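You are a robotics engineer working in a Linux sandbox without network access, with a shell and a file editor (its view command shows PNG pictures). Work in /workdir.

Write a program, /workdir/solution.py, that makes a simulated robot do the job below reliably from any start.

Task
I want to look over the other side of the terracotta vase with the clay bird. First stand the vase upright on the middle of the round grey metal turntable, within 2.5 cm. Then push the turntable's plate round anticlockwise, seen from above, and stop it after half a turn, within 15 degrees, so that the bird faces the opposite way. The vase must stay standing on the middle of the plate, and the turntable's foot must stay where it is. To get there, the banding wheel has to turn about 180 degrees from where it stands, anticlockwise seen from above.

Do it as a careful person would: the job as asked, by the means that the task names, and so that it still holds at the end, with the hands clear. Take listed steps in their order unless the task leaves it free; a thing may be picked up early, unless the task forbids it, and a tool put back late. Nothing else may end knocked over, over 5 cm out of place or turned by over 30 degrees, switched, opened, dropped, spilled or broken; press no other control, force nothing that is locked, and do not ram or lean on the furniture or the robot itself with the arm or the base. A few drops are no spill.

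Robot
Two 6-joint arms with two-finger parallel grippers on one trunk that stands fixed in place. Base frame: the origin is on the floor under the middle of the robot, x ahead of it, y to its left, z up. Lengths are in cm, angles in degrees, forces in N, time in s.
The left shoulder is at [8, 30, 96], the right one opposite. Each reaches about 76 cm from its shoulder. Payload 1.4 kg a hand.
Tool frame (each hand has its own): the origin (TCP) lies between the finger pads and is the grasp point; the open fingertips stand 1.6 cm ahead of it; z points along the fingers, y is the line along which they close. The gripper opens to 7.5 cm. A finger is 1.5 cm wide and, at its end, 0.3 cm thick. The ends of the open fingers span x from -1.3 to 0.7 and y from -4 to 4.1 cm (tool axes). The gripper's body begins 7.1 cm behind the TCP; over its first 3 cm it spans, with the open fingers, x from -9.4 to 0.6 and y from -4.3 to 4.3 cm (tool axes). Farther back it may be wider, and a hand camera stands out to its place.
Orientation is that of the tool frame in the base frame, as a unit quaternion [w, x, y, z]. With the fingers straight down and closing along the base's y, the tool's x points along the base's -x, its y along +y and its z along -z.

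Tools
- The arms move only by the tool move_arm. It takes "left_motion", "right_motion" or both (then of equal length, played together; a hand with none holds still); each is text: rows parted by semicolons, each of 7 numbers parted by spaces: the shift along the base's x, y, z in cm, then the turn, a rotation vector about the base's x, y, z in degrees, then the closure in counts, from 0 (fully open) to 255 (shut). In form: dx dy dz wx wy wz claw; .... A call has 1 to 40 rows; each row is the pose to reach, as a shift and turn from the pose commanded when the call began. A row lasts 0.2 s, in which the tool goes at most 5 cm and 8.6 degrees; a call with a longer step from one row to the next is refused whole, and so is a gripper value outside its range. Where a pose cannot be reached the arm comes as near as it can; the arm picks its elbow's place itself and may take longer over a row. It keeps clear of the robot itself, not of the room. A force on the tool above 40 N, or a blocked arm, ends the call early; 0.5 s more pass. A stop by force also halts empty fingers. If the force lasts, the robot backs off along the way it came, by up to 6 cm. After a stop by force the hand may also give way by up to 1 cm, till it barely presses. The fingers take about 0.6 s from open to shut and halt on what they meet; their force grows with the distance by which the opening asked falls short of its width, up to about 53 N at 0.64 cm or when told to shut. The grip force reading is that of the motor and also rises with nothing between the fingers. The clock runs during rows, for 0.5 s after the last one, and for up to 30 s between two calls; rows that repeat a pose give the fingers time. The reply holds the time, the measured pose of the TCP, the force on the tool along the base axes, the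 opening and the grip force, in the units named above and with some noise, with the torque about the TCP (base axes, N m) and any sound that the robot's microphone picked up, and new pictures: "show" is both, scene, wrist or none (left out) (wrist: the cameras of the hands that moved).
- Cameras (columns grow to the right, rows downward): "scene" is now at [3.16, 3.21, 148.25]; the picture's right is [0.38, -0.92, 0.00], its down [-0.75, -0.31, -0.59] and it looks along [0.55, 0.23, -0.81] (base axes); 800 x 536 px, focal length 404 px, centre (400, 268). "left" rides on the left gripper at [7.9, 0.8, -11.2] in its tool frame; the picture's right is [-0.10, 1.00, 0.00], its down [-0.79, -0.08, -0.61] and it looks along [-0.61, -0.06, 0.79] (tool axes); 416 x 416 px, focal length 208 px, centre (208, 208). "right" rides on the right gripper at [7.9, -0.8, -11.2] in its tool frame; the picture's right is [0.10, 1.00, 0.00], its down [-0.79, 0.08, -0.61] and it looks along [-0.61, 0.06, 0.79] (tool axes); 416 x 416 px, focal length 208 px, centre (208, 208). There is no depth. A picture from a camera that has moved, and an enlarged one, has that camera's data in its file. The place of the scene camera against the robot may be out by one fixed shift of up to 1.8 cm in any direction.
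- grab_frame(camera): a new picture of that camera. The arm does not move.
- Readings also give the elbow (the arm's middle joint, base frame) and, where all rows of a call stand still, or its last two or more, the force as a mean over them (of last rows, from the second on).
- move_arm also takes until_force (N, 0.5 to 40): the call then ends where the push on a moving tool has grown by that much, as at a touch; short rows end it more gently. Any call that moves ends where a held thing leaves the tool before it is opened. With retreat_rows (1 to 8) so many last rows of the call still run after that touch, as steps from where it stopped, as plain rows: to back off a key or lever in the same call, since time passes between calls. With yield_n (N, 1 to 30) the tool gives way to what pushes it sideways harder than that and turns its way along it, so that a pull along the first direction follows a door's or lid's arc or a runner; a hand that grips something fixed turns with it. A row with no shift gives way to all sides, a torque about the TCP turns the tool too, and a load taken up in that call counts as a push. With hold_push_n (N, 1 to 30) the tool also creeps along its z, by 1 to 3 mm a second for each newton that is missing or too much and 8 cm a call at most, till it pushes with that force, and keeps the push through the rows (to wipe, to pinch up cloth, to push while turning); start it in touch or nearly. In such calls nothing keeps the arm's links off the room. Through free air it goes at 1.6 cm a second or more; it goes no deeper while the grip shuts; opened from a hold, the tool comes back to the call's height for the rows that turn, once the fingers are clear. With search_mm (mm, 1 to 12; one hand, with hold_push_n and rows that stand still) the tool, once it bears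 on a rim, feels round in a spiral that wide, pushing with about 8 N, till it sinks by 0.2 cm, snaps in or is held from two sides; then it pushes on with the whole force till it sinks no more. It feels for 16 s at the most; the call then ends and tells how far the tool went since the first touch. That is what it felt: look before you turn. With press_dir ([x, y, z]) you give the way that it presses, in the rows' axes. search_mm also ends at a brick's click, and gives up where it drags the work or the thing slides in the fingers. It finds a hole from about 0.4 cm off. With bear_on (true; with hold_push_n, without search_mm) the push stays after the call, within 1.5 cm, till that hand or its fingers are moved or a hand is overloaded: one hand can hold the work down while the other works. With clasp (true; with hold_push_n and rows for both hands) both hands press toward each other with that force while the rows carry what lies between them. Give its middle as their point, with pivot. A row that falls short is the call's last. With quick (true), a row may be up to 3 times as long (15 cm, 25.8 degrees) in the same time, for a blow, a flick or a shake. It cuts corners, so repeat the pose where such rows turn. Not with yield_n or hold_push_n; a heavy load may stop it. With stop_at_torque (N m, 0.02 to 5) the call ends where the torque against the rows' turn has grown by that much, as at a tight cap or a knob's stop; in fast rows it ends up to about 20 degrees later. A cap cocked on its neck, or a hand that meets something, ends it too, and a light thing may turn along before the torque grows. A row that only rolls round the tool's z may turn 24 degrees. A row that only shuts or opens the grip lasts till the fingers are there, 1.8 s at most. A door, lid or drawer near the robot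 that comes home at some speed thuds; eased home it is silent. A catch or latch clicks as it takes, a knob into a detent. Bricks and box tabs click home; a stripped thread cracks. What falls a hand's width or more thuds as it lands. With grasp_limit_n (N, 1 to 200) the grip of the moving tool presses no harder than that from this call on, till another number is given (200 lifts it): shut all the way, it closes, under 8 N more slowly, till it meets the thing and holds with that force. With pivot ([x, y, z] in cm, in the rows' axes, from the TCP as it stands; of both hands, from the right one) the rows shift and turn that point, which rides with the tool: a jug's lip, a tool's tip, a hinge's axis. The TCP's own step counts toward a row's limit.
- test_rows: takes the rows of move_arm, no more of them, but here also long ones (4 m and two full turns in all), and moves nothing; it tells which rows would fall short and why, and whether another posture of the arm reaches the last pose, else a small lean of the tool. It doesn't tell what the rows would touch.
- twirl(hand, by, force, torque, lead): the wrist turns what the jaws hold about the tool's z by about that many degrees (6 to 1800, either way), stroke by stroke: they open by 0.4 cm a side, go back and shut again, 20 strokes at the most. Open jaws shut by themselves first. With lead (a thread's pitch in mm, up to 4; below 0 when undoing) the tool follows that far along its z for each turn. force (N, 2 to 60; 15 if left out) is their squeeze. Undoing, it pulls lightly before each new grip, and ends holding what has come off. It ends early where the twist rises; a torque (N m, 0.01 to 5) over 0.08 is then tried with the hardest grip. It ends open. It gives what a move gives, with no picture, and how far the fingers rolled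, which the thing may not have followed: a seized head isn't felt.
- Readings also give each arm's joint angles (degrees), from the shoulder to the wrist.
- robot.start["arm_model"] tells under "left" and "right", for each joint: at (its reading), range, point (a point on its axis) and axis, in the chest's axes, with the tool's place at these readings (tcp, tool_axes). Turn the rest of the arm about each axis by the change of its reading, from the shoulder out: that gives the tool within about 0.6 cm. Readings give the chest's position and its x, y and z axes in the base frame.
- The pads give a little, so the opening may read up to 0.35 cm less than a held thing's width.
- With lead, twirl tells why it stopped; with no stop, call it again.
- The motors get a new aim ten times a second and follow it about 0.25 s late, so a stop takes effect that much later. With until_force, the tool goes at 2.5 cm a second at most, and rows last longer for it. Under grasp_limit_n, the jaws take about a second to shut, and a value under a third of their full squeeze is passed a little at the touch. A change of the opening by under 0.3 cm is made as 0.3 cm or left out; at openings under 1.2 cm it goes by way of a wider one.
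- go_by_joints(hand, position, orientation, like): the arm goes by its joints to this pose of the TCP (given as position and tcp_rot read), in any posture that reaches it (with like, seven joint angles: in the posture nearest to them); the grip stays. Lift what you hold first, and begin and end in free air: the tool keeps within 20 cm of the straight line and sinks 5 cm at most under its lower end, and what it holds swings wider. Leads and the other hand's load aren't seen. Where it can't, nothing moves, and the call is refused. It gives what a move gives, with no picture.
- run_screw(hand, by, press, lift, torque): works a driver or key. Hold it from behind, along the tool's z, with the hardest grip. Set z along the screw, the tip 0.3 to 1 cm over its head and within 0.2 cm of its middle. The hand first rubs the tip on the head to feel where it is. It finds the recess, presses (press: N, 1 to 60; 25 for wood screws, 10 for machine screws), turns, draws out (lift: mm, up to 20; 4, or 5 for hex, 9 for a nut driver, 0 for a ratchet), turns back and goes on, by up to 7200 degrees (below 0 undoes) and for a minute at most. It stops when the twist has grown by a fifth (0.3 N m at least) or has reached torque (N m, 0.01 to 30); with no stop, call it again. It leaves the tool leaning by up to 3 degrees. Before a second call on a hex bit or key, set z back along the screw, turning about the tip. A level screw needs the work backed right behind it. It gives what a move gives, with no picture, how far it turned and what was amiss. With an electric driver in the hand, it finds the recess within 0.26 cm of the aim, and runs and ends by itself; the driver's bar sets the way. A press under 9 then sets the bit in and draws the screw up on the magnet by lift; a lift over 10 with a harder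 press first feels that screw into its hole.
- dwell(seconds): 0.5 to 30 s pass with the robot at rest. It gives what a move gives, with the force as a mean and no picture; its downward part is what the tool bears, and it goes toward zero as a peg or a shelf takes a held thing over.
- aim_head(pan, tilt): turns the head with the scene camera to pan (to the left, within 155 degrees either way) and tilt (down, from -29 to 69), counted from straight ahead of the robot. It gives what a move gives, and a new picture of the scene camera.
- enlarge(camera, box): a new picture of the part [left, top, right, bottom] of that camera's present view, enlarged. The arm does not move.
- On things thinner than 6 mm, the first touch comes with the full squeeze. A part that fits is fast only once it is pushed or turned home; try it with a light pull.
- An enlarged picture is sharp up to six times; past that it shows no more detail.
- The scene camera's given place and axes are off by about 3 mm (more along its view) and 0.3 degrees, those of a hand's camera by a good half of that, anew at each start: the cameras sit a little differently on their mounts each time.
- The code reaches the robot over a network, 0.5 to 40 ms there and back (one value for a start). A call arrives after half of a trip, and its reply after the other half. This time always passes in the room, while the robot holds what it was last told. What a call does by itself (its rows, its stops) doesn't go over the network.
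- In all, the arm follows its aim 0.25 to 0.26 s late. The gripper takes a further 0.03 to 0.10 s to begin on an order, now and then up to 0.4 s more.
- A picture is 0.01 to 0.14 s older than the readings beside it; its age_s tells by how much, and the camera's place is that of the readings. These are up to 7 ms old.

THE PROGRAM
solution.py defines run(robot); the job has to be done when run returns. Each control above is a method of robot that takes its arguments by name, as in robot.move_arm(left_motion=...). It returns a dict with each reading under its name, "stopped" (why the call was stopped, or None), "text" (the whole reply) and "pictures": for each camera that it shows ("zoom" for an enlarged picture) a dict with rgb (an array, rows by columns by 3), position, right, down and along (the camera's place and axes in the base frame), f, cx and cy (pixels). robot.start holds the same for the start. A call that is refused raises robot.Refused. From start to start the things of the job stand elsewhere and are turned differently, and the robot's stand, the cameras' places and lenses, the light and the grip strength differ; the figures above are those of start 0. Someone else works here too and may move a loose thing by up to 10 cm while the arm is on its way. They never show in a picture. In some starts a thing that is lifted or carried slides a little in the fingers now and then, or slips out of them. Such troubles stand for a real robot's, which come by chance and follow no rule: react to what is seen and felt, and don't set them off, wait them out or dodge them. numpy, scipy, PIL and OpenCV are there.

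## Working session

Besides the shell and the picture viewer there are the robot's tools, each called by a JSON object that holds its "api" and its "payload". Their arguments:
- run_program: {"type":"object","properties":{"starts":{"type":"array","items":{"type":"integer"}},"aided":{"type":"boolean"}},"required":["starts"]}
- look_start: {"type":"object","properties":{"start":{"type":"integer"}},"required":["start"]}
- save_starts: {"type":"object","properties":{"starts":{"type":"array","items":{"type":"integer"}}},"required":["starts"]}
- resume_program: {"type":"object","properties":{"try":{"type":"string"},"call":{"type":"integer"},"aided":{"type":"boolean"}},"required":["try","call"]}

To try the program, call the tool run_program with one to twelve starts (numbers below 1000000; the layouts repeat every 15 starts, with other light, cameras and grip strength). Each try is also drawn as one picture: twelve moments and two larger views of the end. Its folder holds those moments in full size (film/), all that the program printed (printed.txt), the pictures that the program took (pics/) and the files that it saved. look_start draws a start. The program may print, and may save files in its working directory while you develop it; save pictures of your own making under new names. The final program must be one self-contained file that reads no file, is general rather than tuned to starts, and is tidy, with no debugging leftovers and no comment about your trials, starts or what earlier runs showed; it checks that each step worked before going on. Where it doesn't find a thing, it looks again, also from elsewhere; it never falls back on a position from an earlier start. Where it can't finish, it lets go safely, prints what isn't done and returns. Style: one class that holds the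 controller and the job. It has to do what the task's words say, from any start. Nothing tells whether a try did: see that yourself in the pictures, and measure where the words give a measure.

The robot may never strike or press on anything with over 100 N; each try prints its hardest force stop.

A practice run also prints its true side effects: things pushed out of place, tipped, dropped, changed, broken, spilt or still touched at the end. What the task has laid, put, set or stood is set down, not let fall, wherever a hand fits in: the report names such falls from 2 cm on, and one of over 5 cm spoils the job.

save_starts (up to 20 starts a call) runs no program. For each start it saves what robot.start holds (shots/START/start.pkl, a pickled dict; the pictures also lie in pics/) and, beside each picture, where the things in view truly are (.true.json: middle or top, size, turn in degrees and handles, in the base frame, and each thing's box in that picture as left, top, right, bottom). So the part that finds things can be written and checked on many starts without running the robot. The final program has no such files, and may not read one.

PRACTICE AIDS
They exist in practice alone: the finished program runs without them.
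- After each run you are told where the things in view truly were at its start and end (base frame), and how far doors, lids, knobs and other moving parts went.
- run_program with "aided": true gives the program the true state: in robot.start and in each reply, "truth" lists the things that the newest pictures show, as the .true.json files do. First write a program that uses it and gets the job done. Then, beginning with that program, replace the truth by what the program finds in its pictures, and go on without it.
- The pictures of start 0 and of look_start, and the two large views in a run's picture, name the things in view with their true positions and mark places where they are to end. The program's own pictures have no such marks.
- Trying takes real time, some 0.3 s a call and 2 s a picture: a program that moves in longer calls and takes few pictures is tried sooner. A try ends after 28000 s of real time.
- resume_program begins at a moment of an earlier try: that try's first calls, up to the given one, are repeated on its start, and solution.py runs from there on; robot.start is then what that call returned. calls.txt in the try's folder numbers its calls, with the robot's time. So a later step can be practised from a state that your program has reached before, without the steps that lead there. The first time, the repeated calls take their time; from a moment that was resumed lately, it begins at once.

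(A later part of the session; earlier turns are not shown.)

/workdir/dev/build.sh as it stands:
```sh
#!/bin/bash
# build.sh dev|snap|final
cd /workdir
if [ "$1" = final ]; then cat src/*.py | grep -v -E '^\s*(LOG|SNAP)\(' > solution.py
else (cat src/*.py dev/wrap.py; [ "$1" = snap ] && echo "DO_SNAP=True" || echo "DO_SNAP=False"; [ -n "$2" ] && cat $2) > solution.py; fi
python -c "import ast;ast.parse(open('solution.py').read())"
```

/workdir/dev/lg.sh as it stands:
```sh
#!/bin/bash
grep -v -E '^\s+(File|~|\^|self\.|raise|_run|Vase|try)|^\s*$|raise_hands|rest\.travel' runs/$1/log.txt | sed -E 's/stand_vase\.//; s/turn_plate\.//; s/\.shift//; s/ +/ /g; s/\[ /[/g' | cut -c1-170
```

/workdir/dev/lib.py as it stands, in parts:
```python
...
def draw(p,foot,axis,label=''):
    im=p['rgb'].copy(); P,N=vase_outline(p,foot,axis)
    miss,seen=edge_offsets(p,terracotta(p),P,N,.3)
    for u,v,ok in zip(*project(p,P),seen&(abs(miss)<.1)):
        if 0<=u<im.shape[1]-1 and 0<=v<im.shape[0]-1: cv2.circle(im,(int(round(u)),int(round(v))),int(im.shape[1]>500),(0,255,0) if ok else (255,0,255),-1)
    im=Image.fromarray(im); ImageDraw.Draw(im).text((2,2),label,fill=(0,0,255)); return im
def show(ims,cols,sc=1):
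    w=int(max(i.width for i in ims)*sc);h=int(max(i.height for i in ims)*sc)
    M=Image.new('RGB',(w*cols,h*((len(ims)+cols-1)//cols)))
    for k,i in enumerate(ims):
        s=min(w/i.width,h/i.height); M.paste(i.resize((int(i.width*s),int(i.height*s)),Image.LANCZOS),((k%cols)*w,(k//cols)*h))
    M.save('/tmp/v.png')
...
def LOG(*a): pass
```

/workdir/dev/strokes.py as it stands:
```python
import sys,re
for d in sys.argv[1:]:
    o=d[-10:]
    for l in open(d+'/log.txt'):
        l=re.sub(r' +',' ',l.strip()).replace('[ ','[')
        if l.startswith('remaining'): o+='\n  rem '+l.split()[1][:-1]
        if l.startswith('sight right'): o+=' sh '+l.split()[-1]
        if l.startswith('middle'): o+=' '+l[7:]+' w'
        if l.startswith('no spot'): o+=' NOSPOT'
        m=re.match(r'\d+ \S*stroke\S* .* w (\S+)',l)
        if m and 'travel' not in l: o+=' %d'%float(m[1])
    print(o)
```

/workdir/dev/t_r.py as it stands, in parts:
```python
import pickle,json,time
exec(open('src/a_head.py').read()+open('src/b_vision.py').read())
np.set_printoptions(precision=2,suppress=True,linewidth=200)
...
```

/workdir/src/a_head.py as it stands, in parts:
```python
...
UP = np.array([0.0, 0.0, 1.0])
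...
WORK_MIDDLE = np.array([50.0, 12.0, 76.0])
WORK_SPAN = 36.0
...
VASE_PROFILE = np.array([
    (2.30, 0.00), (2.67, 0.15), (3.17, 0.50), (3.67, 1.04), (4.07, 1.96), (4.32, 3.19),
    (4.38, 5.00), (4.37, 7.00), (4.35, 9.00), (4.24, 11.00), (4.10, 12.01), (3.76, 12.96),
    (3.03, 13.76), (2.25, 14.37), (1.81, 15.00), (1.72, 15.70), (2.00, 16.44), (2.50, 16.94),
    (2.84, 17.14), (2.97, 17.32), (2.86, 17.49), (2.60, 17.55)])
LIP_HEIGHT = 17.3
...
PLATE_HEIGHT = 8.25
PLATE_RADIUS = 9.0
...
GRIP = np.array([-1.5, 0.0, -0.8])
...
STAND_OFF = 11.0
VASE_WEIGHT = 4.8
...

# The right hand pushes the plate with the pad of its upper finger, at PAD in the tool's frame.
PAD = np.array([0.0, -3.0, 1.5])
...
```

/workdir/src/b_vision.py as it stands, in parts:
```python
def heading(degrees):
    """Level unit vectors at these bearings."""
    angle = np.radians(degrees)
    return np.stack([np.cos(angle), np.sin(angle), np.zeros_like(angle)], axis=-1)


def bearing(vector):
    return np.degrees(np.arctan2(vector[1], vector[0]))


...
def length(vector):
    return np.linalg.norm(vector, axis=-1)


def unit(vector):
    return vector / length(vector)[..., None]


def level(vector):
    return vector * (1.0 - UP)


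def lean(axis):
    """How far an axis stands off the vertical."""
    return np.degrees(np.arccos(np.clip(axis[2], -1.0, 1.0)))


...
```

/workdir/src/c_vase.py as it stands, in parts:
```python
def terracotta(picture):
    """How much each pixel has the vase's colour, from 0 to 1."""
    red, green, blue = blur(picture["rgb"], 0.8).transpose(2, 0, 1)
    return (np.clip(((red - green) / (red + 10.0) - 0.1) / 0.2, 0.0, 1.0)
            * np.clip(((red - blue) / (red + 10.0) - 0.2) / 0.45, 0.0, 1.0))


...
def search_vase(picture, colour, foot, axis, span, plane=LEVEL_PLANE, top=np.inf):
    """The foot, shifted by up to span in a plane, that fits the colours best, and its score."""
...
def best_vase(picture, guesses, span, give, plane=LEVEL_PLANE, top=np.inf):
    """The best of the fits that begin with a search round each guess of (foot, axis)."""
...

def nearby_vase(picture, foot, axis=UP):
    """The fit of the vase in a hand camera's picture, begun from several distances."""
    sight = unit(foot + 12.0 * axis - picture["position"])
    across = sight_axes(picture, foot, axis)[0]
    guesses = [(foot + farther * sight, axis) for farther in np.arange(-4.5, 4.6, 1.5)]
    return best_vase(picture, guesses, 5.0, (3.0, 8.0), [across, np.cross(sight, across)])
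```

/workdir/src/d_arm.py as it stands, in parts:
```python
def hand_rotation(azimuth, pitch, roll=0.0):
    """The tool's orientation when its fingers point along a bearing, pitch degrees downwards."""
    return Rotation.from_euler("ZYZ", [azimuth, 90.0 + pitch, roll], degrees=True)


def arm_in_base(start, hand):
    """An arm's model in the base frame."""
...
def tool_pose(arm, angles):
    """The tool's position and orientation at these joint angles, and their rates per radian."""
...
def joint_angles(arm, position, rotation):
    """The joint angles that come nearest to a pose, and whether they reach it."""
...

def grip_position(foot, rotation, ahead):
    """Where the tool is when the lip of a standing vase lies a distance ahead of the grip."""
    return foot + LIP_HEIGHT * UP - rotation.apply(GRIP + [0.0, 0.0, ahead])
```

```bash
cd /workdir && dev/lg.sh 015_start45; python dev/strokes.py runs/015*
```

```text
 plate at [47.54 -0.53 83.65] 1.00
 standing [48.66 -4.16 83.65] 0.07
 standing [49.09 28.94 75.4 ] 0.95
 grip -18.87 0.00 30.00
11 travel t17 l [39.92 32.19 105.8 ] Fz -2.7 gap 7.5 | v [2.3 29.4 -8.2] yaw 146.0 tilt 0 w -0.0
12 travel t19 l [40.02 32.22 96.92] Fz 2.1 gap 7.5 | v [2.3 29.4 -8.2] yaw 146.0 tilt 0 w -0.0
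 sight left [50.13 28.71 76.99] [-2.55 -2.21] 0.76
 lip in tool 11.00 [-1.26 -1.03 -0.05]
14 grasp.line_up t20 l [40.25 30.93 97.2 ] Fz -2.2 gap 7.5 | v [2.3 29.4 -8.2] yaw 146.0 tilt 0 w -0.0
 sight left [50.14 28.56 77.04] [-1.59 -2.14] 0.77
 lip in tool 11.00 [-1.05 0.2 -0.23]
16 grasp t22 l [44.84 29.26 94.3 ] Fz -0.6 gap 7.5 | v [2.3 29.4 -8.2] yaw 146.0 tilt 0 w -0.0
 sight left [49.88 28.22 76.85] [-3.56 -0.88] 0.91
 lip in tool 5.00 [-0.48 0.06 -0.52]
18 grasp.line_up t23 l [44.91 29.3 94.66] Fz -2.6 gap 7.5 | v [2.3 29.4 -8.2] yaw 146.0 tilt 0 w -0.0
 sight left [49.84 28.3 76.87] [-2.84 -1.2 ] 0.90
 lip in tool 5.00 [-0.26 0.04 -0.24]
20 grasp t25 l [48.77 28.02 92.62] Fz -1.1 gap 7.5 | v [2.3 29.4 -8.2] yaw 146.0 tilt 0 w -0.0
 sight left [49.4 28.22 76.54] [-2.3 -1.49] 0.86
 lip in tool 0.00 [0.46 -0.25 0.2 ]
22 grasp.set_claw t28 l [48.92 27.93 92.68] Fz 0.4 gap 5.76 | v [2.3 29.4 -8.2] yaw 146.0 tilt 0 w -0.0
 sight left [49.4 28.25 76.57] [-2.27 -1.4 ] 0.87
 lip in tool 0.00 [0.56 -0.16 0.07]
24 lift.bear t31 l [49.12 27.92 93. ] Fz -4.4 gap 5.76 | v [2.4 29.4 -8.1] yaw 146.0 tilt 0 w -0.0
25 lift t34 l [49.4 27.93 103.28] Fz -7.0 gap 5.76 | v [2.7 29.4 2. ] yaw 146.0 tilt 0 w -0.0
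 sight left [49.93 28.21 87.19] [-2.44 -1.48] 0.88
 lip in tool 0.00 [0.54 -0.22 0.09]
 sight left [50.01 28.18 87.19] [-3.18 -1.18] 0.90
 lip in tool 0.00 [0.63 -0.21 -0.05]
29 carry t40 l [47.2 -1.42 104.33] Fz -6.5 gap 5.76 | v [1.2 1.5 2.6] yaw 146.0 tilt 4 w -0.0
 sight left [47.82 -1.32 88.14] [-3.36 -0.45] 0.86
 lip in tool 0.00 [0.73 -0.18 -0.03]
 down [0.82 1.86 2.83] [-0.54 -3. ] 0.71
32 carry t42 l [46.54 -2.49 104.4 ] Fz -5.5 gap 5.76 | v [0.5 0.2 2.7] yaw 146.0 tilt 2 w -0.0
 sight left [47.03 -3.13 88.29] [-2.55 2.03] 0.85
 lip in tool 0.00 [0.61 -0.18 0.03]
 down [-0.12 0.21 2.97] [-0.43 -0.79] 0.73
35 set_down t44 l [46.63 -2.57 102.14] Fz -1.7 gap 5.76 | v [0.6 0.1 0.4] yaw 146.0 tilt 2 w -0.0
36 set_down.bear t47 l [46.44 -2.64 101.39] Fz 2.2 gap 5.76 | v [0.5 0.2 -0.1] yaw 146.0 tilt 2 w -0.3
 down [-0.09 0.15 0.01] [-0.23 -0.68] 0.72
38 release.set_claw t49 l [46.48 -2.6 101.4 ] Fz 1.5 gap 7.46 | v [0.7 0.3 0. ] yaw 147.0 tilt 0 w -0.2
 sight left [47.04 -3.42 85.24] [-1.98 3.72] 0.94
 lip in tool 0.00 [0.59 0.2 0.14]
40 clear_hands.withdraw t51 l [46.45 -2.43 107.03] Fz -2.4 gap 7.46 | v [0.7 0.3 0. ] yaw 147.0 tilt 0 w -0.2
 standing [47.46 -0.35 83.66] 0.86
 remaining 179.75 True [-0.08 0.19 0. ]
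44 stroke.travel t59 r [34.01 -10.44 98.84] Fz -0.6 gap 6.0 | v [0.7 0.3 0. ] yaw 147.0 tilt 0 w -0.2
45 stroke.travel t60 r [34.27 -10.11 98.68] Fz 3.0 gap 6.0 | v [0.7 0.3 0. ] yaw 147.0 tilt 0 w -0.2
 sight right [47.27 -1.34 82.22] [1.8 -1.16] 0.82
 middle [0.34 -1.33 -1.24]
47 next_step.stroke t62 r [37.45 -4.22 85.46] Fz 1.6 gap 6.0 | v [0.7 0.3 0. ] yaw 147.0 tilt 0 w -0.2
48 next_step.stroke t63 r [37.87 -3.76 84.34] Fz 1.9 gap 6.0 | v [0.7 0.3 0. ] yaw 147.0 tilt 0 w -0.2
49 next_step.stroke t65 r [38.08 -3.47 82.61] Fz 3.3 gap 6.0 | v [0.7 0.2 0. ] yaw 142.0 tilt 0 w -5.1
50 stroke.bear t67 r [38.11 -3.39 82.49] Fz 5.3 gap 6.02 | v [0.7 0.2 0. ] yaw 140.0 tilt 0 w -6.4
 pad [0.43 0.7 0.71]
51 next_step.stroke t72 r [42.76 -10.1 82.38] Fz 4.4 gap 6.02 | v [-0.1 0.7 0. ] yaw -142.0 tilt 0 w 71.3
52 stroke.bear t74 r [42.96 -10.14 82.48] Fz 1.2 gap 6.02 | v [-0.1 0.7 0. ] yaw -140.0 tilt 0 w 72.8
53 next_step.stroke t76 r [42.05 -10.78 83.79] Fz -1.6 gap 6.0 | v [-0.1 0.7 0. ] yaw -144.0 tilt 0 w 69.6
54 next_step.stroke t78 r [34.18 -10.05 97.57] Fz -3.0 gap 6.0 | v [-0.1 0.7 0. ] yaw -144.0 tilt 0 w 69.6
 standing [47.17 -0.25 83.65] 0.77
 remaining 110.25 True [-0.38 0.28 0. ]
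58 stroke.travel t84 r [34.04 -10.36 98.77] Fz -1.5 gap 6.0 | v [-0.1 0.7 0. ] yaw -144.0 tilt 0 w 69.6
59 stroke.travel t85 r [34.38 -10.01 98.64] Fz 1.9 gap 6.0 | v [-0.1 0.7 0. ] yaw -144.0 tilt 0 w 69.6
 sight right [46.81 -1.35 82.27] [2.11 -0.8 ] 0.83
 middle [0.26 -1.34 -1.1 ]
61 next_step.stroke t88 r [37.3 -4.2 85.72] Fz 1.5 gap 6.0 | v [-0.1 0.7 0. ] yaw -144.0 tilt 0 w 69.6
62 next_step.stroke t89 r [37.67 -3.73 84.39] Fz 1.8 gap 6.0 | v [-0.1 0.7 0. ] yaw -144.0 tilt 0 w 69.6
63 next_step.stroke t91 r [37.76 -3.66 82.59] Fz 4.5 gap 6.02 | v [0. 0.7 0. ] yaw -148.0 tilt 0 w 65.2
64 stroke.bear t92 r [37.74 -3.66 82.5 ] Fz 5.5 gap 6.02 | v [0. 0.7 0. ] yaw -148.0 tilt 0 w 65.0
 pad [0.26 0.44 0.57]
65 next_step.stroke t98 r [42.51 -10.4 82.39] Fz 3.8 gap 6.02 | v [-0.7 0.2 0. ] yaw -74.0 tilt 0 w 139.1
66 stroke.bear t100 r [42.61 -10.42 82.48] Fz 2.5 gap 6.02 | v [-0.7 0.1 0. ] yaw -74.0 tilt 0 w 139.6
67 next_step.stroke t102 r [41.71 -11.05 84. ] Fz -1.9 gap 6.0 | v [-0.7 0.2 0. ] yaw -77.0 tilt 0 w 136.2
68 next_step.stroke t104 r [34.1 -10.08 97.6 ] Fz -2.2 gap 6.0 | v [-0.7 0.2 0. ] yaw -77.0 tilt 0 w 136.2
 standing [46.9 -0.51 83.66] 0.82
 remaining 44.25 True [-0.63 0.03 0. ]
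72 stroke.travel t110 r [34.05 -10.5 98.7 ] Fz -1.3 gap 6.0 | v [-0.7 0.2 0. ] yaw -77.0 tilt 0 w 136.2
73 stroke.travel t111 r [34.32 -10.18 98.58] Fz 2.1 gap 6.0 | v [-0.7 0.2 0. ] yaw -77.0 tilt 0 w 136.2
 sight right [46.3 -1.65 82.41] [2.59 -1.2 ] 0.71
 middle [0.14 -1.49 -0.95]
75 next_step.stroke t113 r [37.45 -5.39 86.05] Fz 1.6 gap 6.0 | v [-0.7 0.2 0. ] yaw -77.0 tilt 0 w 136.2
76 next_step.stroke t114 r [37.35 -5.63 84.36] Fz 1.4 gap 6.0 | v [-0.7 0.2 0. ] yaw -77.0 tilt 0 w 136.2
77 next_step.stroke t116 r [37.62 -5.38 82.63] Fz 4.1 gap 6.0 | v [-0.7 0.2 0. ] yaw -79.0 tilt 0 w 134.0
78 stroke.bear t118 r [37.62 -5.36 82.54] Fz 6.4 gap 6.02 | v [-0.7 0.2 0. ] yaw -80.0 tilt 0 w 133.6
 pad [0.16 0.37 0.41]
79 next_step.stroke t122 r [41.1 -10.05 82.45] Fz 4.2 gap 6.02 | v [-0.6 -0.4 0. ] yaw -31.0 tilt 0 w 182.5
80 stroke.bear t124 r [41.21 -10.08 82.54] Fz 0.5 gap 6.02 | v [-0.6 -0.4 0. ] yaw -30.0 tilt 0 w 183.1
81 next_step.stroke t126 r [40.52 -10.61 84.17] Fz -2.8 gap 6.0 | v [-0.6 -0.4 0. ] yaw -31.0 tilt 0 w 182.2
82 next_step.stroke t128 r [34.17 -9.99 97.65] Fz -2.7 gap 6.0 | v [-0.6 -0.4 0. ] yaw -31.0 tilt 0 w 182.2
 standing [46.98 -0.74 83.67] 0.74
 remaining -1.75 True [-0.55 -0.21 0. ]
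15_start45
  rem 179.7 sh 0.82 [0.34 -1.33 -1.24] w 0 0 -5 -6 71 72 69 69
  rem 110.2 sh 0.83 [0.26 -1.34 -1.1 ] w 69 69 65 65 139 139 136 136
  rem 44.2 sh 0.71 [0.14 -1.49 -0.95] w 136 136 134 133 182 183 182 182
  rem -1.7
```

View /workdir/runs/015_start45/film.png

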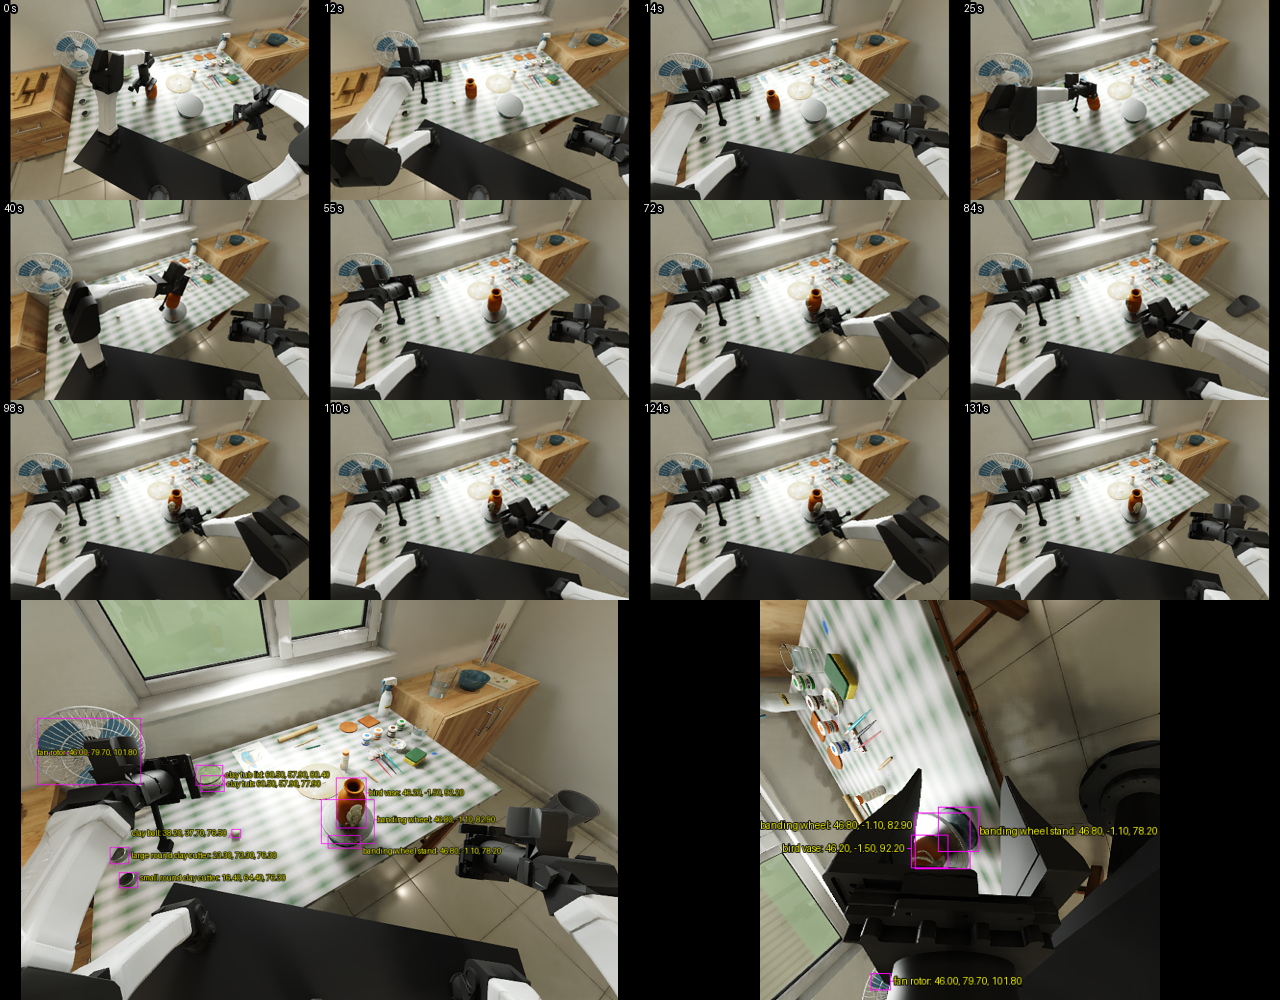

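```bash
cd /workdir && cat > dev/reach2.py <<'E'
exec(open('/workdir/dev/lib.py').read())
from multiprocessing import Pool
L=pickle.load(open('runs/015_start45/log.pkl','rb')); arm=arm_in_base(L[0],'left')
T=76.
def pose(mid,a,e,p,r):
    axis=np.cos(np.radians(e))*heading(a)+np.sin(np.radians(e))*UP
    z=(VASE_PROFILE@[np.cos(np.radians(e)),-np.sin(np.radians(e))]).max()
    foot=np.array([*mid,T+z])-8*heading(a)
    R=hand_rotation(a,p+90-e,r)
    return foot+LIP_HEIGHT*axis-R.apply(GRIP),R
def job(mid):
    out=[]
    for r in (0,180):
      for p in (0,15,30):
        s=''
        for a in range(-180,180,15):
            k=[joint_angles(arm,*pose(mid,float(a),e,p,r))[1] for e in (0,30,60,90)]
            s+='#' if all(k) else 'g' if k[0] else 'u' if all(k[1:]) else '.'
        out.append(s)
    return mid,out
print('a from -180 step 15; roll0 p0,15,30 | roll180 p0,15,30')
with Pool(8) as P:
    for mid,o in P.map(job,[(x,y) for x in (32,42,52,62,70) for y in (12,30,45)]): print(mid,' '.join(o))
E
python dev/reach2.py; nproc
```

```text
a from -180 step 15; roll0 p0,15,30 | roll180 p0,15,30
(32, 12) .gggggggggggggggggg..... .gggggg##gg###gggggg.... gggggg#uuuuuu##ggggg.... ggggg..........ggggggggg ggggg.........u.gggggggg gggg.u.........ugggggggg
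(32, 30) ...ggggggggggggggggggg.. ..gggggggg##g##gggggggg. ..ggggggg#######ggggggg. gggggggg.........ggggggg ggggggg...........gggggg .ggggg.u.........u.ggggg
(32, 45) .....ggggggggggggggggggg .....gggggg##ggg##gggggg ....gggggg##uuuuu##ggggg gggggggggg.........ggggg ggggggggg...........gggg gggggggg.u.........u.ggg
(42, 12) ..ggggg#ggggg#gggggg.... ..gggg#uuuuuuu#ggggg.... .ggggguuuuuuuuuugggg.... gggggg.........ggggggggg ggggggu.........gggggggg ggggg..........ugggggggg
(42, 30) ...ggggggggggggggggggg.. ...gggggg##u.u##gggggg.. ...ggggguuuuuuuuuggggg.. gggggggg.........ggggggg ggggggg...........gggggg gggggggu.........ugggggg
(42, 45) .....gggggggggggggggggg. .....ggggg#uuuuuu#ggggg. .....gggguuuuuuuuuugggg. ggggggggg..........ggggg gggggggggu........uggggg gggggggg.u........u.gggg
(52, 12) ..gggg.uuu..uuu.gggg.... ..ggg.u........u.ggg.... ..ggg............ggg.... ggggggg.........gggggggg ggggggu........ugggggggg ggggg.u........u.ggggggg
(52, 30) ....gggg.uu...uu.gggg... ...gggg.uuuuuuuuu.gggg.. ...gggg...........gggg.. gggggggg.........ggggggg gggggggg.........ggggggg gggggggu.........ugggggg
(52, 45) .....gggg.uuu..uuu.ggg.. .....ggg.uu.....uu.gggg. .....ggg............ggg. ggggggggg.........gggggg gggggggggu.........ggggg gggggggg..........uggggg
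(62, 12) ........................ ...g...............g.... ..gg...............g.... g.....................gg ggg.................gggg gggg...............ggggg
(62, 30) ....g...............g... ....g...............g... ....g...............g... gggg.................ggg ggggg...............gggg ggggg...............gggg
(62, 45) .....g...............g.. .....g...............g.. .....g...............g.. gggg...................g gggggg...............ggg gggggg...............ggg
(70, 12) ........................ ........................ ........................ ........................ ........................ gg...................ggg
(70, 30) ........................ ........................ ........................ ........................ gg.....................g gggg.................ggg
(70, 45) ........................ ........................ ........................ ........................ ........................ gggg...................g
2
```

```bash
cd /workdir && sed -n 23,27p runs/015_start45/calls.txt | cut -c1-100; cat > dev/x_pivot.py <<'E'
def run(robot):
    def tilt(r):
        r2=robot.grab_frame(camera='left')
        v=[t for t in r2['truth'] if t['name']=='bird vase']
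        print(r['left_finger_gap'],r['left_grip_force'],r['stopped'],r['left_position'],r['left_moment'],v and (v[0]['tilt'],v[0]['centre']))
    q=robot.start['left_tcp_rot']; y=Rotation.from_quat([*q[1:],q[0]]).apply([0,1,0])
    def rot(a,f):
        n=max(int(abs(a)/3),5)
        tilt(robot.move_arm(left_motion='; '.join('0 0 0 %f %f %f 255'%tuple(y*a*(k+1)/n) for k in range(n)),grasp_limit_n=f))
    rot(0,25); rot(15,25); rot(15,25); rot(15,25)
    for f in (18,12,9,7,5): print(f,end=' '); rot(0,f)
E
dev/build.sh dev dev/x_pivot.py
```

```text
23 27.9 s grab_frame
24 30.7 s move_arm
25 33.8 s move_arm
26 33.8 s grab_frame
27 34.0 s enlarge
```

{"api": "resume_program", "payload": {"try": "015_start45", "call": 25, "aided": true}}

```text
start 45: the program ran to its end; ended at 48 s after 18 calls; force stops 0; side effects: vase is still touched; picture: runs/016_start45/film.png
truly, at the start (base frame, cm): bird vase middle [49.1, 28.3, 84.0], turned 146.0 degrees; banding wheel plate top [46.8, -1.1, 83.5], turned -51.0 degrees; banding wheel middle [46.8, -1.1, 82.9], turned to -0.0 degrees (shut 0.0, open 360.0); clay ball middle [38.2, 37.7, 76.5]; banding wheel stand middle [46.8, -1.1, 78.2], turned -51.0 degrees; right table drawer middle [67.3, -23.1, 66.9], slid to 0.0 (shut 0.0, open 25.0); clay tub lid middle [60.5, 57.9, 80.4], turned -41.0 degrees; rolled clay beak middle [68.1, 10.6, 76.0]; clay tub middle [60.5, 57.9, 77.9], turned -41.0 degrees; round rolling board middle [69.9, 12.5, 75.5], turned -51.0 degrees; small round clay cutter middle [16.4, 64.4, 76.3], turned -51.0 degrees; needle tool middle [78.1, -7.1, 75.8], turned 45.0 degrees; kingfisher sketch middle [78.8, 45.8, 75.3], its own corners [[66.1, 43.7, 75.3], [76.5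, 33.2, 75.3], [91.5, 47.8, 75.3], [81.2, 58.4, 75.3]], 100% lying open
truly, at the end (base frame, cm): bird vase middle [52.0, 28.3, 98.2], turned 143.0 degrees; banding wheel plate top [46.8, -1.1, 83.5], turned -51.0 degrees; banding wheel middle [46.8, -1.1, 82.9], turned to -0.0 degrees (shut 0.0, open 360.0); clay ball middle [38.2, 37.7, 76.5]; round rolling board middle [69.9, 12.5, 75.5], turned -51.0 degrees; clay tub lid middle [60.5, 57.9, 80.4], turned -41.0 degrees; banding wheel stand middle [46.8, -1.1, 78.2], turned -51.0 degrees; clay tub middle [60.5, 57.9, 77.9], turned -41.0 degrees; talc bottle cap middle [79.5, 2.9, 84.6], turned -51.0 degrees; kingfisher sketch middle [78.8, 45.8, 75.3], its own corners [[66.1, 43.7, 75.3], [76.5, 33.2, 75.3], [91.5, 47.8, 75.3], [81.2, 58.4, 75.3]], 100% lying open; talc bottle middle [79.5, 2.9, 80.1], turned -51.0 degrees
truly, parts that move: banding wheel turns from 0 (shut) to 360 (open) degrees: -0 at the start, -0 to -0 on the way, -0 at the end; right table drawer slides from 0 (shut) to 250 (open) mm: 0 at the start, 0 to 0 on the way, 0 at the end; fan rotor turns from 0 (shut) to 180 (open) degrees: 0 at the start, 0 to 0 on the way, 0 at the end
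5.76 21.2 None [49.4, 27.93, 103.3] [0.0, -0.14, -0.02] (0, [49.5, 28.3, 94.3])
5.76 21.5 None [49.36, 27.94, 105.05] [-0.13, -0.21, 0.01] (10, [48.3, 28.8, 96.7])
5.76 21.7 None [49.73, 27.86, 105.7] [-0.09, -0.17, 0.02] (10, [49.0, 28.8, 97.8])
5.76 21.2 None [52.81, 27.79, 106.91] [-0.1, -0.78, 0.02] (6, [52.1, 28.2, 98.8])
18 5.76 21.3 None [52.81, 27.74, 106.88] [-0.1, -0.85, -0.01] (6, [52.1, 28.2, 98.8])
12 5.76 11.9 None [52.93, 27.75, 106.86] [-0.1, -0.92, -0.01] (6, [52.2, 28.3, 98.8])
9 5.76 11.4 None [52.93, 27.75, 106.86] [-0.09, -0.92, 0.0] (6, [52.2, 28.3, 98.8])
7 5.78 6.2 None [52.69, 27.75, 106.27] [-0.06, -0.79, -0.01] (6, [52.0, 28.3, 98.2])
5 5.78 5.9 None [52.69, 27.75, 106.27] [-0.08, -0.74, -0.01] (6, [52.0, 28.3, 98.2])
```

```bash
cd /workdir && cat > dev/lie1.py <<'E'
exec(open('/workdir/dev/lib.py').read())
ims=[]
for d in ('014_start51','011_start42','011_start20','012_start20'):
    L=pickle.load(open(f'runs/{d}/log.pkl','rb'))
    st=[k for k,e in enumerate(L) if e.get('stopped')]
    ks=[k for k,e in enumerate(L) if 'scene' in e['pictures'] and k>st[-1]]
    print(d,len(L),'stops',st,'scenes',ks,L[-1]['T']['bird vase'], 'was',L[0]['T']['bird vase']['centre'])
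    if not ks: continue
    e=L[ks[0]]; p=e['pictures']['scene']; tz=e['T']['banding wheel plate']['top'][2]-8.25
    t=time.time(); col=terracotta(p)
    R=[(*search_vase(p,col,level(WORK_MIDDLE)+(tz+4.38)*UP-8*heading(a),heading(a),WORK_SPAN),a) for a in np.arange(0,360.,20)]
    R.sort(key=lambda r:-r[1]); print(time.time()-t,[(r[0],round(float(r[1]),2),r[2]) for r in R[:3]], search_vase(p,col,level(WORK_MIDDLE)+tz*UP,UP,WORK_SPAN))
    ims.append(draw(p,R[0][0],heading(R[0][2]),d).crop((100,120,560,400)))
show(ims,2,1.4)
E
python dev/lie1.py
```

```text
014_start51 200 stops [25] scenes [36, 38, 40, 42, 44, 47, 49, 51, 53, 55, 58, 60, 62, 64, 66, 69, 71, 73, 75, 77, 80, 82, 84, 86, 88, 91, 93, 95, 97, 99, 102, 104, 106, 108, 110, 113, 115, 117, 119, 121, 124, 126, 128, 130, 132, 135, 137, 139, 141, 143, 146, 148, 150, 152, 154, 157, 159, 161, 163, 165, 168, 170, 172, 174, 176, 179, 181, 183, 185, 187, 190, 192, 194, 196, 198] {'name': 'bird vase', 'centre': [66.0, 32.5, 80.3], 'size': [9.3, 9.5, 17.4], 'yaw': -71.0, 'tilt': 91, 'foot_top_z': [74.5, 86.0]} was [51.2, 32.7, 84.9]
0.5951590538024902 [(array([56.78, 29.61, 80.53]), 0.57, np.float64(20.0)), (array([73.52, 35.39, 80.53]), 0.45, np.float64(200.0)), (array([75.3 , 32.65, 80.53]), 0.4, np.float64(180.0))] (array([60.7 , 31.05, 76.15]), np.float64(0.3793006223790786))
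011_start42 69 stops [53] scenes [59, 61, 63, 65, 67] {'name': 'bird vase', 'centre': [36.9, 16.1, 80.1], 'size': [9.3, 9.5, 17.4], 'yaw': 148.0, 'tilt': 91, 'foot_top_z': [74.4, 85.9]} was [49.1, 27.7, 84.7]
0.5998938083648682 [(array([40.3 , 23.93, 80.43]), 0.49, np.float64(240.0)), (array([33.7 , 11.42, 80.43]), 0.35, np.float64(60.0)), (array([31.52, 13.56, 80.43]), 0.29, np.float64(40.0))] (array([32.9 , 14.3 , 76.05]), np.float64(0.2802332293602728))
011_start20 42 stops [26] scenes [32, 34, 36, 38, 40] {'name': 'bird vase', 'centre': [38.4, 16.1, 83.1], 'size': [9.3, 9.5, 17.4], 'yaw': 22.0, 'tilt': 63, 'foot_top_z': [73.2, 93.0]} was [38.6, 26.3, 85.2]
0.4611029624938965 [(array([38.61, 24.88, 80.93]), 0.46, np.float64(280.0)), (array([35.3 , 23.93, 80.93]), 0.39, np.float64(300.0)), (array([41.04,  9.77, 80.93]), 0.37, np.float64(100.0))] (array([ 45.6 , -20.6 ,  76.55]), np.float64(0.2747494090687145))
012_start20 252 stops [158, 247] scenes [] {'name': 'bird vase', 'centre': [54.2, 19.5, 81.0], 'size': [9.3, 9.5, 17.4], 'yaw': 51.0, 'tilt': 90, 'foot_top_z': [75.6, 86.3]} was [38.6, 26.3, 85.2]
```

View /tmp/v.png

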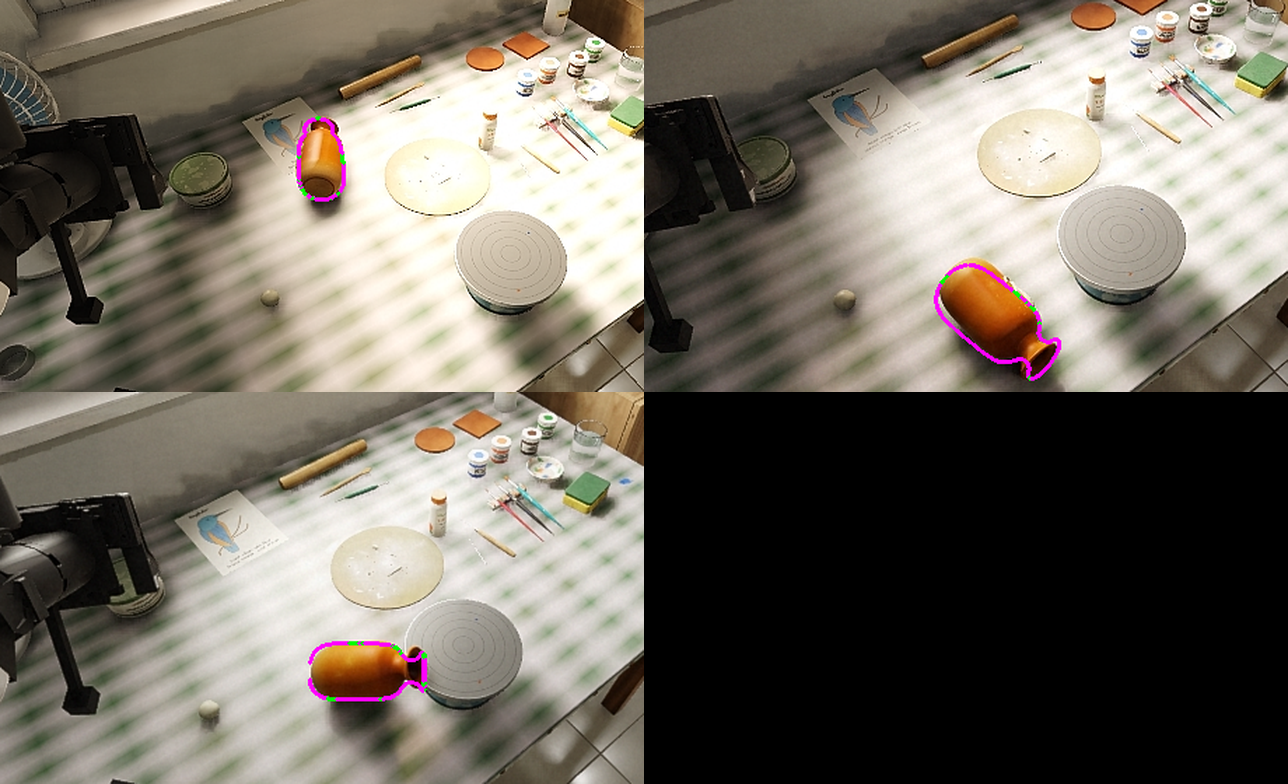

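```bash
cd /workdir && cp -r src /tmp/src_before_recovery && python - <<'E'
s=open('src/a_head.py').read()
s=s.replace('''# The right hand pushes''','''# Spheres (x, y, z, radius) in the tool's frame that stand for the open left hand and its camera.
HAND_SPHERES = np.array([(7.9, 0.8, -11.2, 3.0), (-9.4, 0.0, -7.1, 0.5)] + [
    (x, y, z, 0.2) for y in (-3.9, 3.9) for x, z in
    [(0.7, -7.0), (0.7, -5.0), (0.7, -3.0), (0.7, 1.6), (-1.3, 1.6), (-3.5, -1.0), (-5.5, -3.0),
     (-9.4, -7.1)]])

# The right hand pushes''')
open('src/a_head.py','w').write(s)

s=open('src/c_vase.py').read()
s=s.replace('''def nearby_vase(''','''def resting(place, direction, slope):
    """The foot and axis of a vase that rests on a place, pointing along a bearing and a slope."""
    cos, sin, _ = heading(slope)
    return place + np.max(VASE_PROFILE @ [cos, -sin]) * UP, cos * heading(direction) + sin * UP


def search_fallen_vase(picture, table):
    """The place under the foot and the bearing of what looks most like the vase on its side."""
    colour = terracotta(picture)
    directions = np.arange(0.0, 360.0, 15.0)
    feet, scores = zip(*(search_vase(picture, colour, *resting(table, direction, 0.0), WORK_SPAN)
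                         for direction in directions))
    return level(feet[np.argmax(scores)]) + table[2] * UP, directions[np.argmax(scores)]


def fallen_vase(picture, near, direction):
    """The vase's foot and axis if a picture shows it lying or leaning near a place."""
    guesses = [resting(near, direction + turn, slope)
               for turn in (-12.0, 0.0, 12.0) for slope in (0.0, 28.0)]
    foot, axis, share = best_vase(picture, guesses, 4.0, (0.5, 10.0))
    LOG("fallen", foot, axis, share)
    return (foot, axis) if share > 0.5 else None


def nearby_vase(''')
open('src/c_vase.py','w').write(s)

s=open('src/d_arm.py').read()
s=s[:s.index('def grip_position')]+'''def grip_position(lip, rotation, ahead=0.0):
    """Where the tool is when the vase's lip lies a distance ahead of the grip."""
    return lip - rotation.apply(GRIP + [0.0, 0.0, ahead])


def can_grip(arm, lip, rotation):
    """Whether an arm reaches the grip on the lip, and the stand-off before it."""
    return all(joint_angles(arm, grip_position(lip, rotation, ahead), rotation)[1]
               for ahead in (0.0, STAND_OFF))


def room_for_hand(foot, axis, plate, rotation):
    """How far the open hand at the lip stays from the vase, the table and the wheel."""
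    centres = foot + LIP_HEIGHT * axis + rotation.apply(HAND_SPHERES[:, :3] - GRIP)
    radius = np.interp((centres - foot) @ axis, *VASE_PROFILE.T[::-1], right=-np.inf)
    from_vase = length(np.cross(centres - foot, axis)) - radius
    over_plate = centres[:, 2] - plate[2]
    from_wheel = np.maximum(length(level(centres - plate)) - PLATE_RADIUS, over_plate)
    return np.min([from_vase, from_wheel, over_plate + PLATE_HEIGHT] - HAND_SPHERES[:, 3])


def fallen_grip(arm, foot, axis, plate):
    """The orientation in which the hand best pinches the lip of a fallen vase, or None."""
    choices = []
    for azimuth in np.arange(0.0, 360.0, 15.0):
        for pitch in np.arange(85.0, 39.0, -7.5):
            forward = hand_rotation(azimuth, pitch).apply([0.0, 0.0, 1.0])
            for across in unit(np.cross([axis, -axis], forward)):
                camera_side = np.cross(across, forward)
                rotation = Rotation.from_matrix(np.column_stack([camera_side, across, forward]))
                room = room_for_hand(foot, axis, plate, rotation)
                if room > 0.0:
                    merit = 2.0 * min(room, 0.7) - abs(across[2]) - 0.3 * camera_side @ axis
                    choices.append((merit, rotation))
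    choices.sort(key=lambda choice: -choice[0])
    lip = foot + LIP_HEIGHT * axis
    return next((rotation for _, rotation in choices if can_grip(arm, lip, rotation)), None)


def raising_path(foot, axis, first, place, last):
    """Aims for the hand that tip a fallen vase up on to a place, its lip swivelling in the grip."""
    turn = (last * first.inv()).as_rotvec()
    times = np.linspace(0.0, 1.0, 41)
    path = []
    for part in times ** 2 * (3.0 - 2.0 * times):
        under, along = resting(place + (1.0 - part) * level(foot - place), bearing(axis),
                               90.0 - (1.0 - part) * lean(axis))
        rotation = Rotation.from_rotvec(part * turn) * first
        across = rotation.apply([0.0, 1.0, 0.0])
        square = unit(across - (across @ along) * along)
        rotation = Rotation.from_rotvec(np.cross(across, square)) * rotation
        path.append((grip_position(under + LIP_HEIGHT * along, rotation), rotation,
                     0.4 * VASE_WEIGHT * min(1.0, 8.0 * part, 4.0 * (1.0 - part))))
    return path


'''
open('src/d_arm.py','w').write(s)
E
cat > dev/reach3.py <<'E'
exec(open('/workdir/dev/lib.py').read())
from multiprocessing import Pool
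L=pickle.load(open('runs/015_start45/log.pkl','rb')); arm=arm_in_base(L[0],'left'); del L
plate=np.array([46,-3,84.25])
def job(st):
    o=[];t=time.time()
    for a in np.arange(-180,180,30.):
        place=np.array([*st,76.]); foot,axis=resting(place+5*heading(a),a,0.)
        if length(level(foot+17*axis-plate))<10: o.append('wheel'); continue
        R=fallen_grip(arm,foot,axis,plate)
        if R is None: o.append('--'); continue
        az=bearing(unit(level(np.array([place,plate])-arm['point'][0])).sum(0))
        P=raising_path(foot,axis,R,place,hand_rotation(az,30.))
        ep=er=0
        for p,r,_ in P[::4]:
            q,_=joint_angles(arm,p,r); p2,r2,_=tool_pose(arm,q); ep=max(ep,length(p-p2)); er=max(er,np.degrees((r*r2.inv()).magnitude()))
        stp=max(np.degrees((b[1]*c[1].inv()).magnitude()) for b,c in zip(P,P[1:]))
        M=R.as_matrix()
        o.append('%s p%d y%d s%.0f%s'%('F' if M[:,0]@axis<0 else 'L',np.degrees(np.arcsin(-M[2,2])),abs(np.degrees(np.arcsin(M[2,1]))),stp,' e%.0f/%.0f'%(ep,er) if ep>.3 or er>2 else ''))
    return st,o,(time.time()-t)/12
with Pool(2) as P:
    for st,o,t in P.map(job,[(39,26),(45,35),(50,18),(51,33),(60,25)]): print(st,'|'.join(o),'%.1f'%t)
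E
python dev/reach3.py
```

```text
(39, 26) L p70 y0 s2|F p84 y0 s6|F p85 y0 s5|wheel|--|F p77 y0 s2|F p70 y14 s2|F p77 y0 s3|F p85 y0 s4|F p84 y0 s6|F p85 y0 s7|F p84 y0 s8 e1/1 0.1
(45, 35) L p62 y0 s2|F p77 y0 s6 e0/6|F p85 y0 s5|F p84 y0 s4|F p77 y0 s3|--|--|--|F p70 y14 s4|F p84 y0 s5|F p85 y0 s7|F p84 y0 s8 0.4
(50, 18) L p39 y0 s2|F p84 y0 s6|wheel|wheel|--|--|--|--|F p77 y8 s4|F p84 y0 s6|F p85 y0 s7|L p39 y0 s0 0.5
(51, 33) L p55 y0 s1|F p62 y0 s6|F p85 y0 s5|F p84 y0 s4|F p70 y14 s2|--|--|--|--|F p77 y0 s6|F p85 y0 s7|F p84 y0 s8 0.5
(60, 25) L p39 y0 s1|F p77 y0 s6|wheel|L p70 y19 s15 e4/17|--|--|--|--|--|F p77 y10 s5|F p85 y0 s7|L p39 y0 s1 0.6
```

```bash
cd /workdir && dev/lg.sh 014_start51 | sed -n 17,34p; python - <<'E'
import pickle
L=pickle.load(open('/workdir/runs/014_start51/log.pkl','rb')); print(L[25]['text'][:700])
E
sed -n 24,37p runs/014_start51/calls.txt | tr '\n' ';'; echo; sed -n 52,60p runs/011_start42/calls.txt | tr '\n' ';'; echo; sed -n 25,33p runs/011_start20/calls.txt | tr '\n' ';'; tail -6 runs/012_start20/calls.txt | tr '\n' ';'
```

```text
 lip in tool 0.00 [-0.11 -0.56 0.56]
20 grasp.line_up t25 l [51.13 31.89 91.35] Fz 0.4 gap 7.5 | v [4.5 38.9 -8.3] yaw -170.0 tilt 0 w -0.0
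 sight left [51.38 32.44 75.84] [-1.03 -1.75] 0.86
 lip in tool 0.00 [-0. -0. -0.15]
22 grasp.set_claw t28 l [51.32 31.93 91.49] Fz 0.0 gap 5.78 | v [4.5 38.9 -8.3] yaw -170.0 tilt 0 w -0.0
 sight left [51.36 32.47 75.84] [-0.93 -1.77] 0.87
 lip in tool 0.00 [0.2 -0.07 -0.22]
24 lift.bear t31 l [51.47 31.91 91.75] Fz -4.8 gap 5.78 | v [4.6 38.9 -8.2] yaw -170.0 tilt 0 w -0.0
25 lift t34 l [53.08 31.96 104.45] Fz -0.3 gap 3.08 STOP stopped in row 11 (left hand): the held thing left the tool; the commanded pose is now the measured one | v [19.4
 SETBACK the left arm was stopped (stopped in row 11 (left hand): the held thing left the tool; the commanded pose is now the measured one)
26 put_back.bear t37 l [54.21 32.04 107.58] Fz -1.7 gap 0.0 | v [19.3 38.7 -9.9] yaw -71.0 tilt 91 w -0.0
27 clear_hands.put_back t38 l [54.26 32.05 110.44] Fz -3.6 gap 0.0 | v [19.3 38.7 -9.9] yaw -71.0 tilt 91 w -0.0
28 clear_hands.put_back t39 l [52.7 31.9 110.39] Fz -2.4 gap 0.0 | v [19.3 38.7 -9.9] yaw -71.0 tilt 91 w -0.0
29 clear_hands.put_back t45 l [53.54 31.92 95.6 ] Fz 3.1 gap 0.0 | v [19.3 38.7 -9.9] yaw -71.0 tilt 91 w -0.0
30 put_back.bear t48 l [51.8 31.79 92.13] Fz 0.4 gap 0.0 | v [19.3 38.7 -9.9] yaw -71.0 tilt 91 w -0.0
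31 clear_hands.withdraw.set_claw t50 l [51.68 31.77 91.95] Fz 1.8 gap 7.5 | v [19.3 38.7 -9.9] yaw -71.0 tilt 91 w -0.0
32 clear_hands.withdraw t52 l [51.44 31.76 97.68] Fz -2.7 gap 7.5 | v [19.3 38.7 -9.9] yaw -71.0 tilt 91 w -0.0
 standing [52.52 -10.15 84.32] 0.05
clock: 34.1
left_position: [53.08, 31.96, 104.45]
left_tcp_rot: [0.544, 0.156, 0.822, -0.069]
left_contact_force: [-0.3, -0.3, -0.3]
left_moment: [-0.03, -0.01, 0.01]
left_finger_gap: 3.08
left_grip_force: 0.0
left_joint angles: [-9.7, 2.4, 0.0, 110.4, 3.4, 64.8, -15.4]
left_elbow: [9.11, 30.5, 122.41]
right_position: [33.07, -33.94, 99.26]
right_tcp_rot: [0.214, -0.672, 0.676, -0.214]
right_contact_force: [0.3, 1.2, -0.5]
right_moment: [0.01, -0.01, -0.05]
right_finger_gap: 7.5
right_grip_force: 0.1
right_joint angles: [1.7, -31.9, 0.0, 134.5, 42.2, 91.1, -88.3]
right_elbow: [-5.98, -30.31, 118.41]
left joints allow a turn about the tool's z of: [100.0, -130.0]
chest position: [-0.01, 0.0, 
24 30.9 s move_arm;25 34.1 s move_arm;26 36.7 s move_arm;27 38.0 s move_arm;28 39.1 s move_arm;29 45.1 s move_arm;30 47.6 s move_arm;31 49.6 s move_arm;32 51.5 s move_arm;33 52.9 s move_arm;34 55.2 s move_arm;35 55.2 s enlarge;36 56.5 s aim_head;37 56.5 s enlarge;
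52 71.2 s move_arm;53 74.8 s move_arm;54 76.7 s move_arm;55 79.4 s move_arm;56 81.7 s move_arm;57 82.8 s move_arm;58 82.8 s enlarge;59 84.0 s aim_head;60 84.0 s enlarge;
25 29.6 s move_arm;26 32.1 s move_arm;27 34.1 s move_arm;28 36.8 s move_arm;29 39.1 s move_arm;30 40.2 s move_arm;31 40.2 s enlarge;32 41.5 s aim_head;33 41.5 s enlarge;246 338.1 s move_arm;247 342.4 s move_arm;248 344.3 s move_arm;249 347.2 s move_arm;250 349.7 s move_arm;251 350.8 s move_arm;
```

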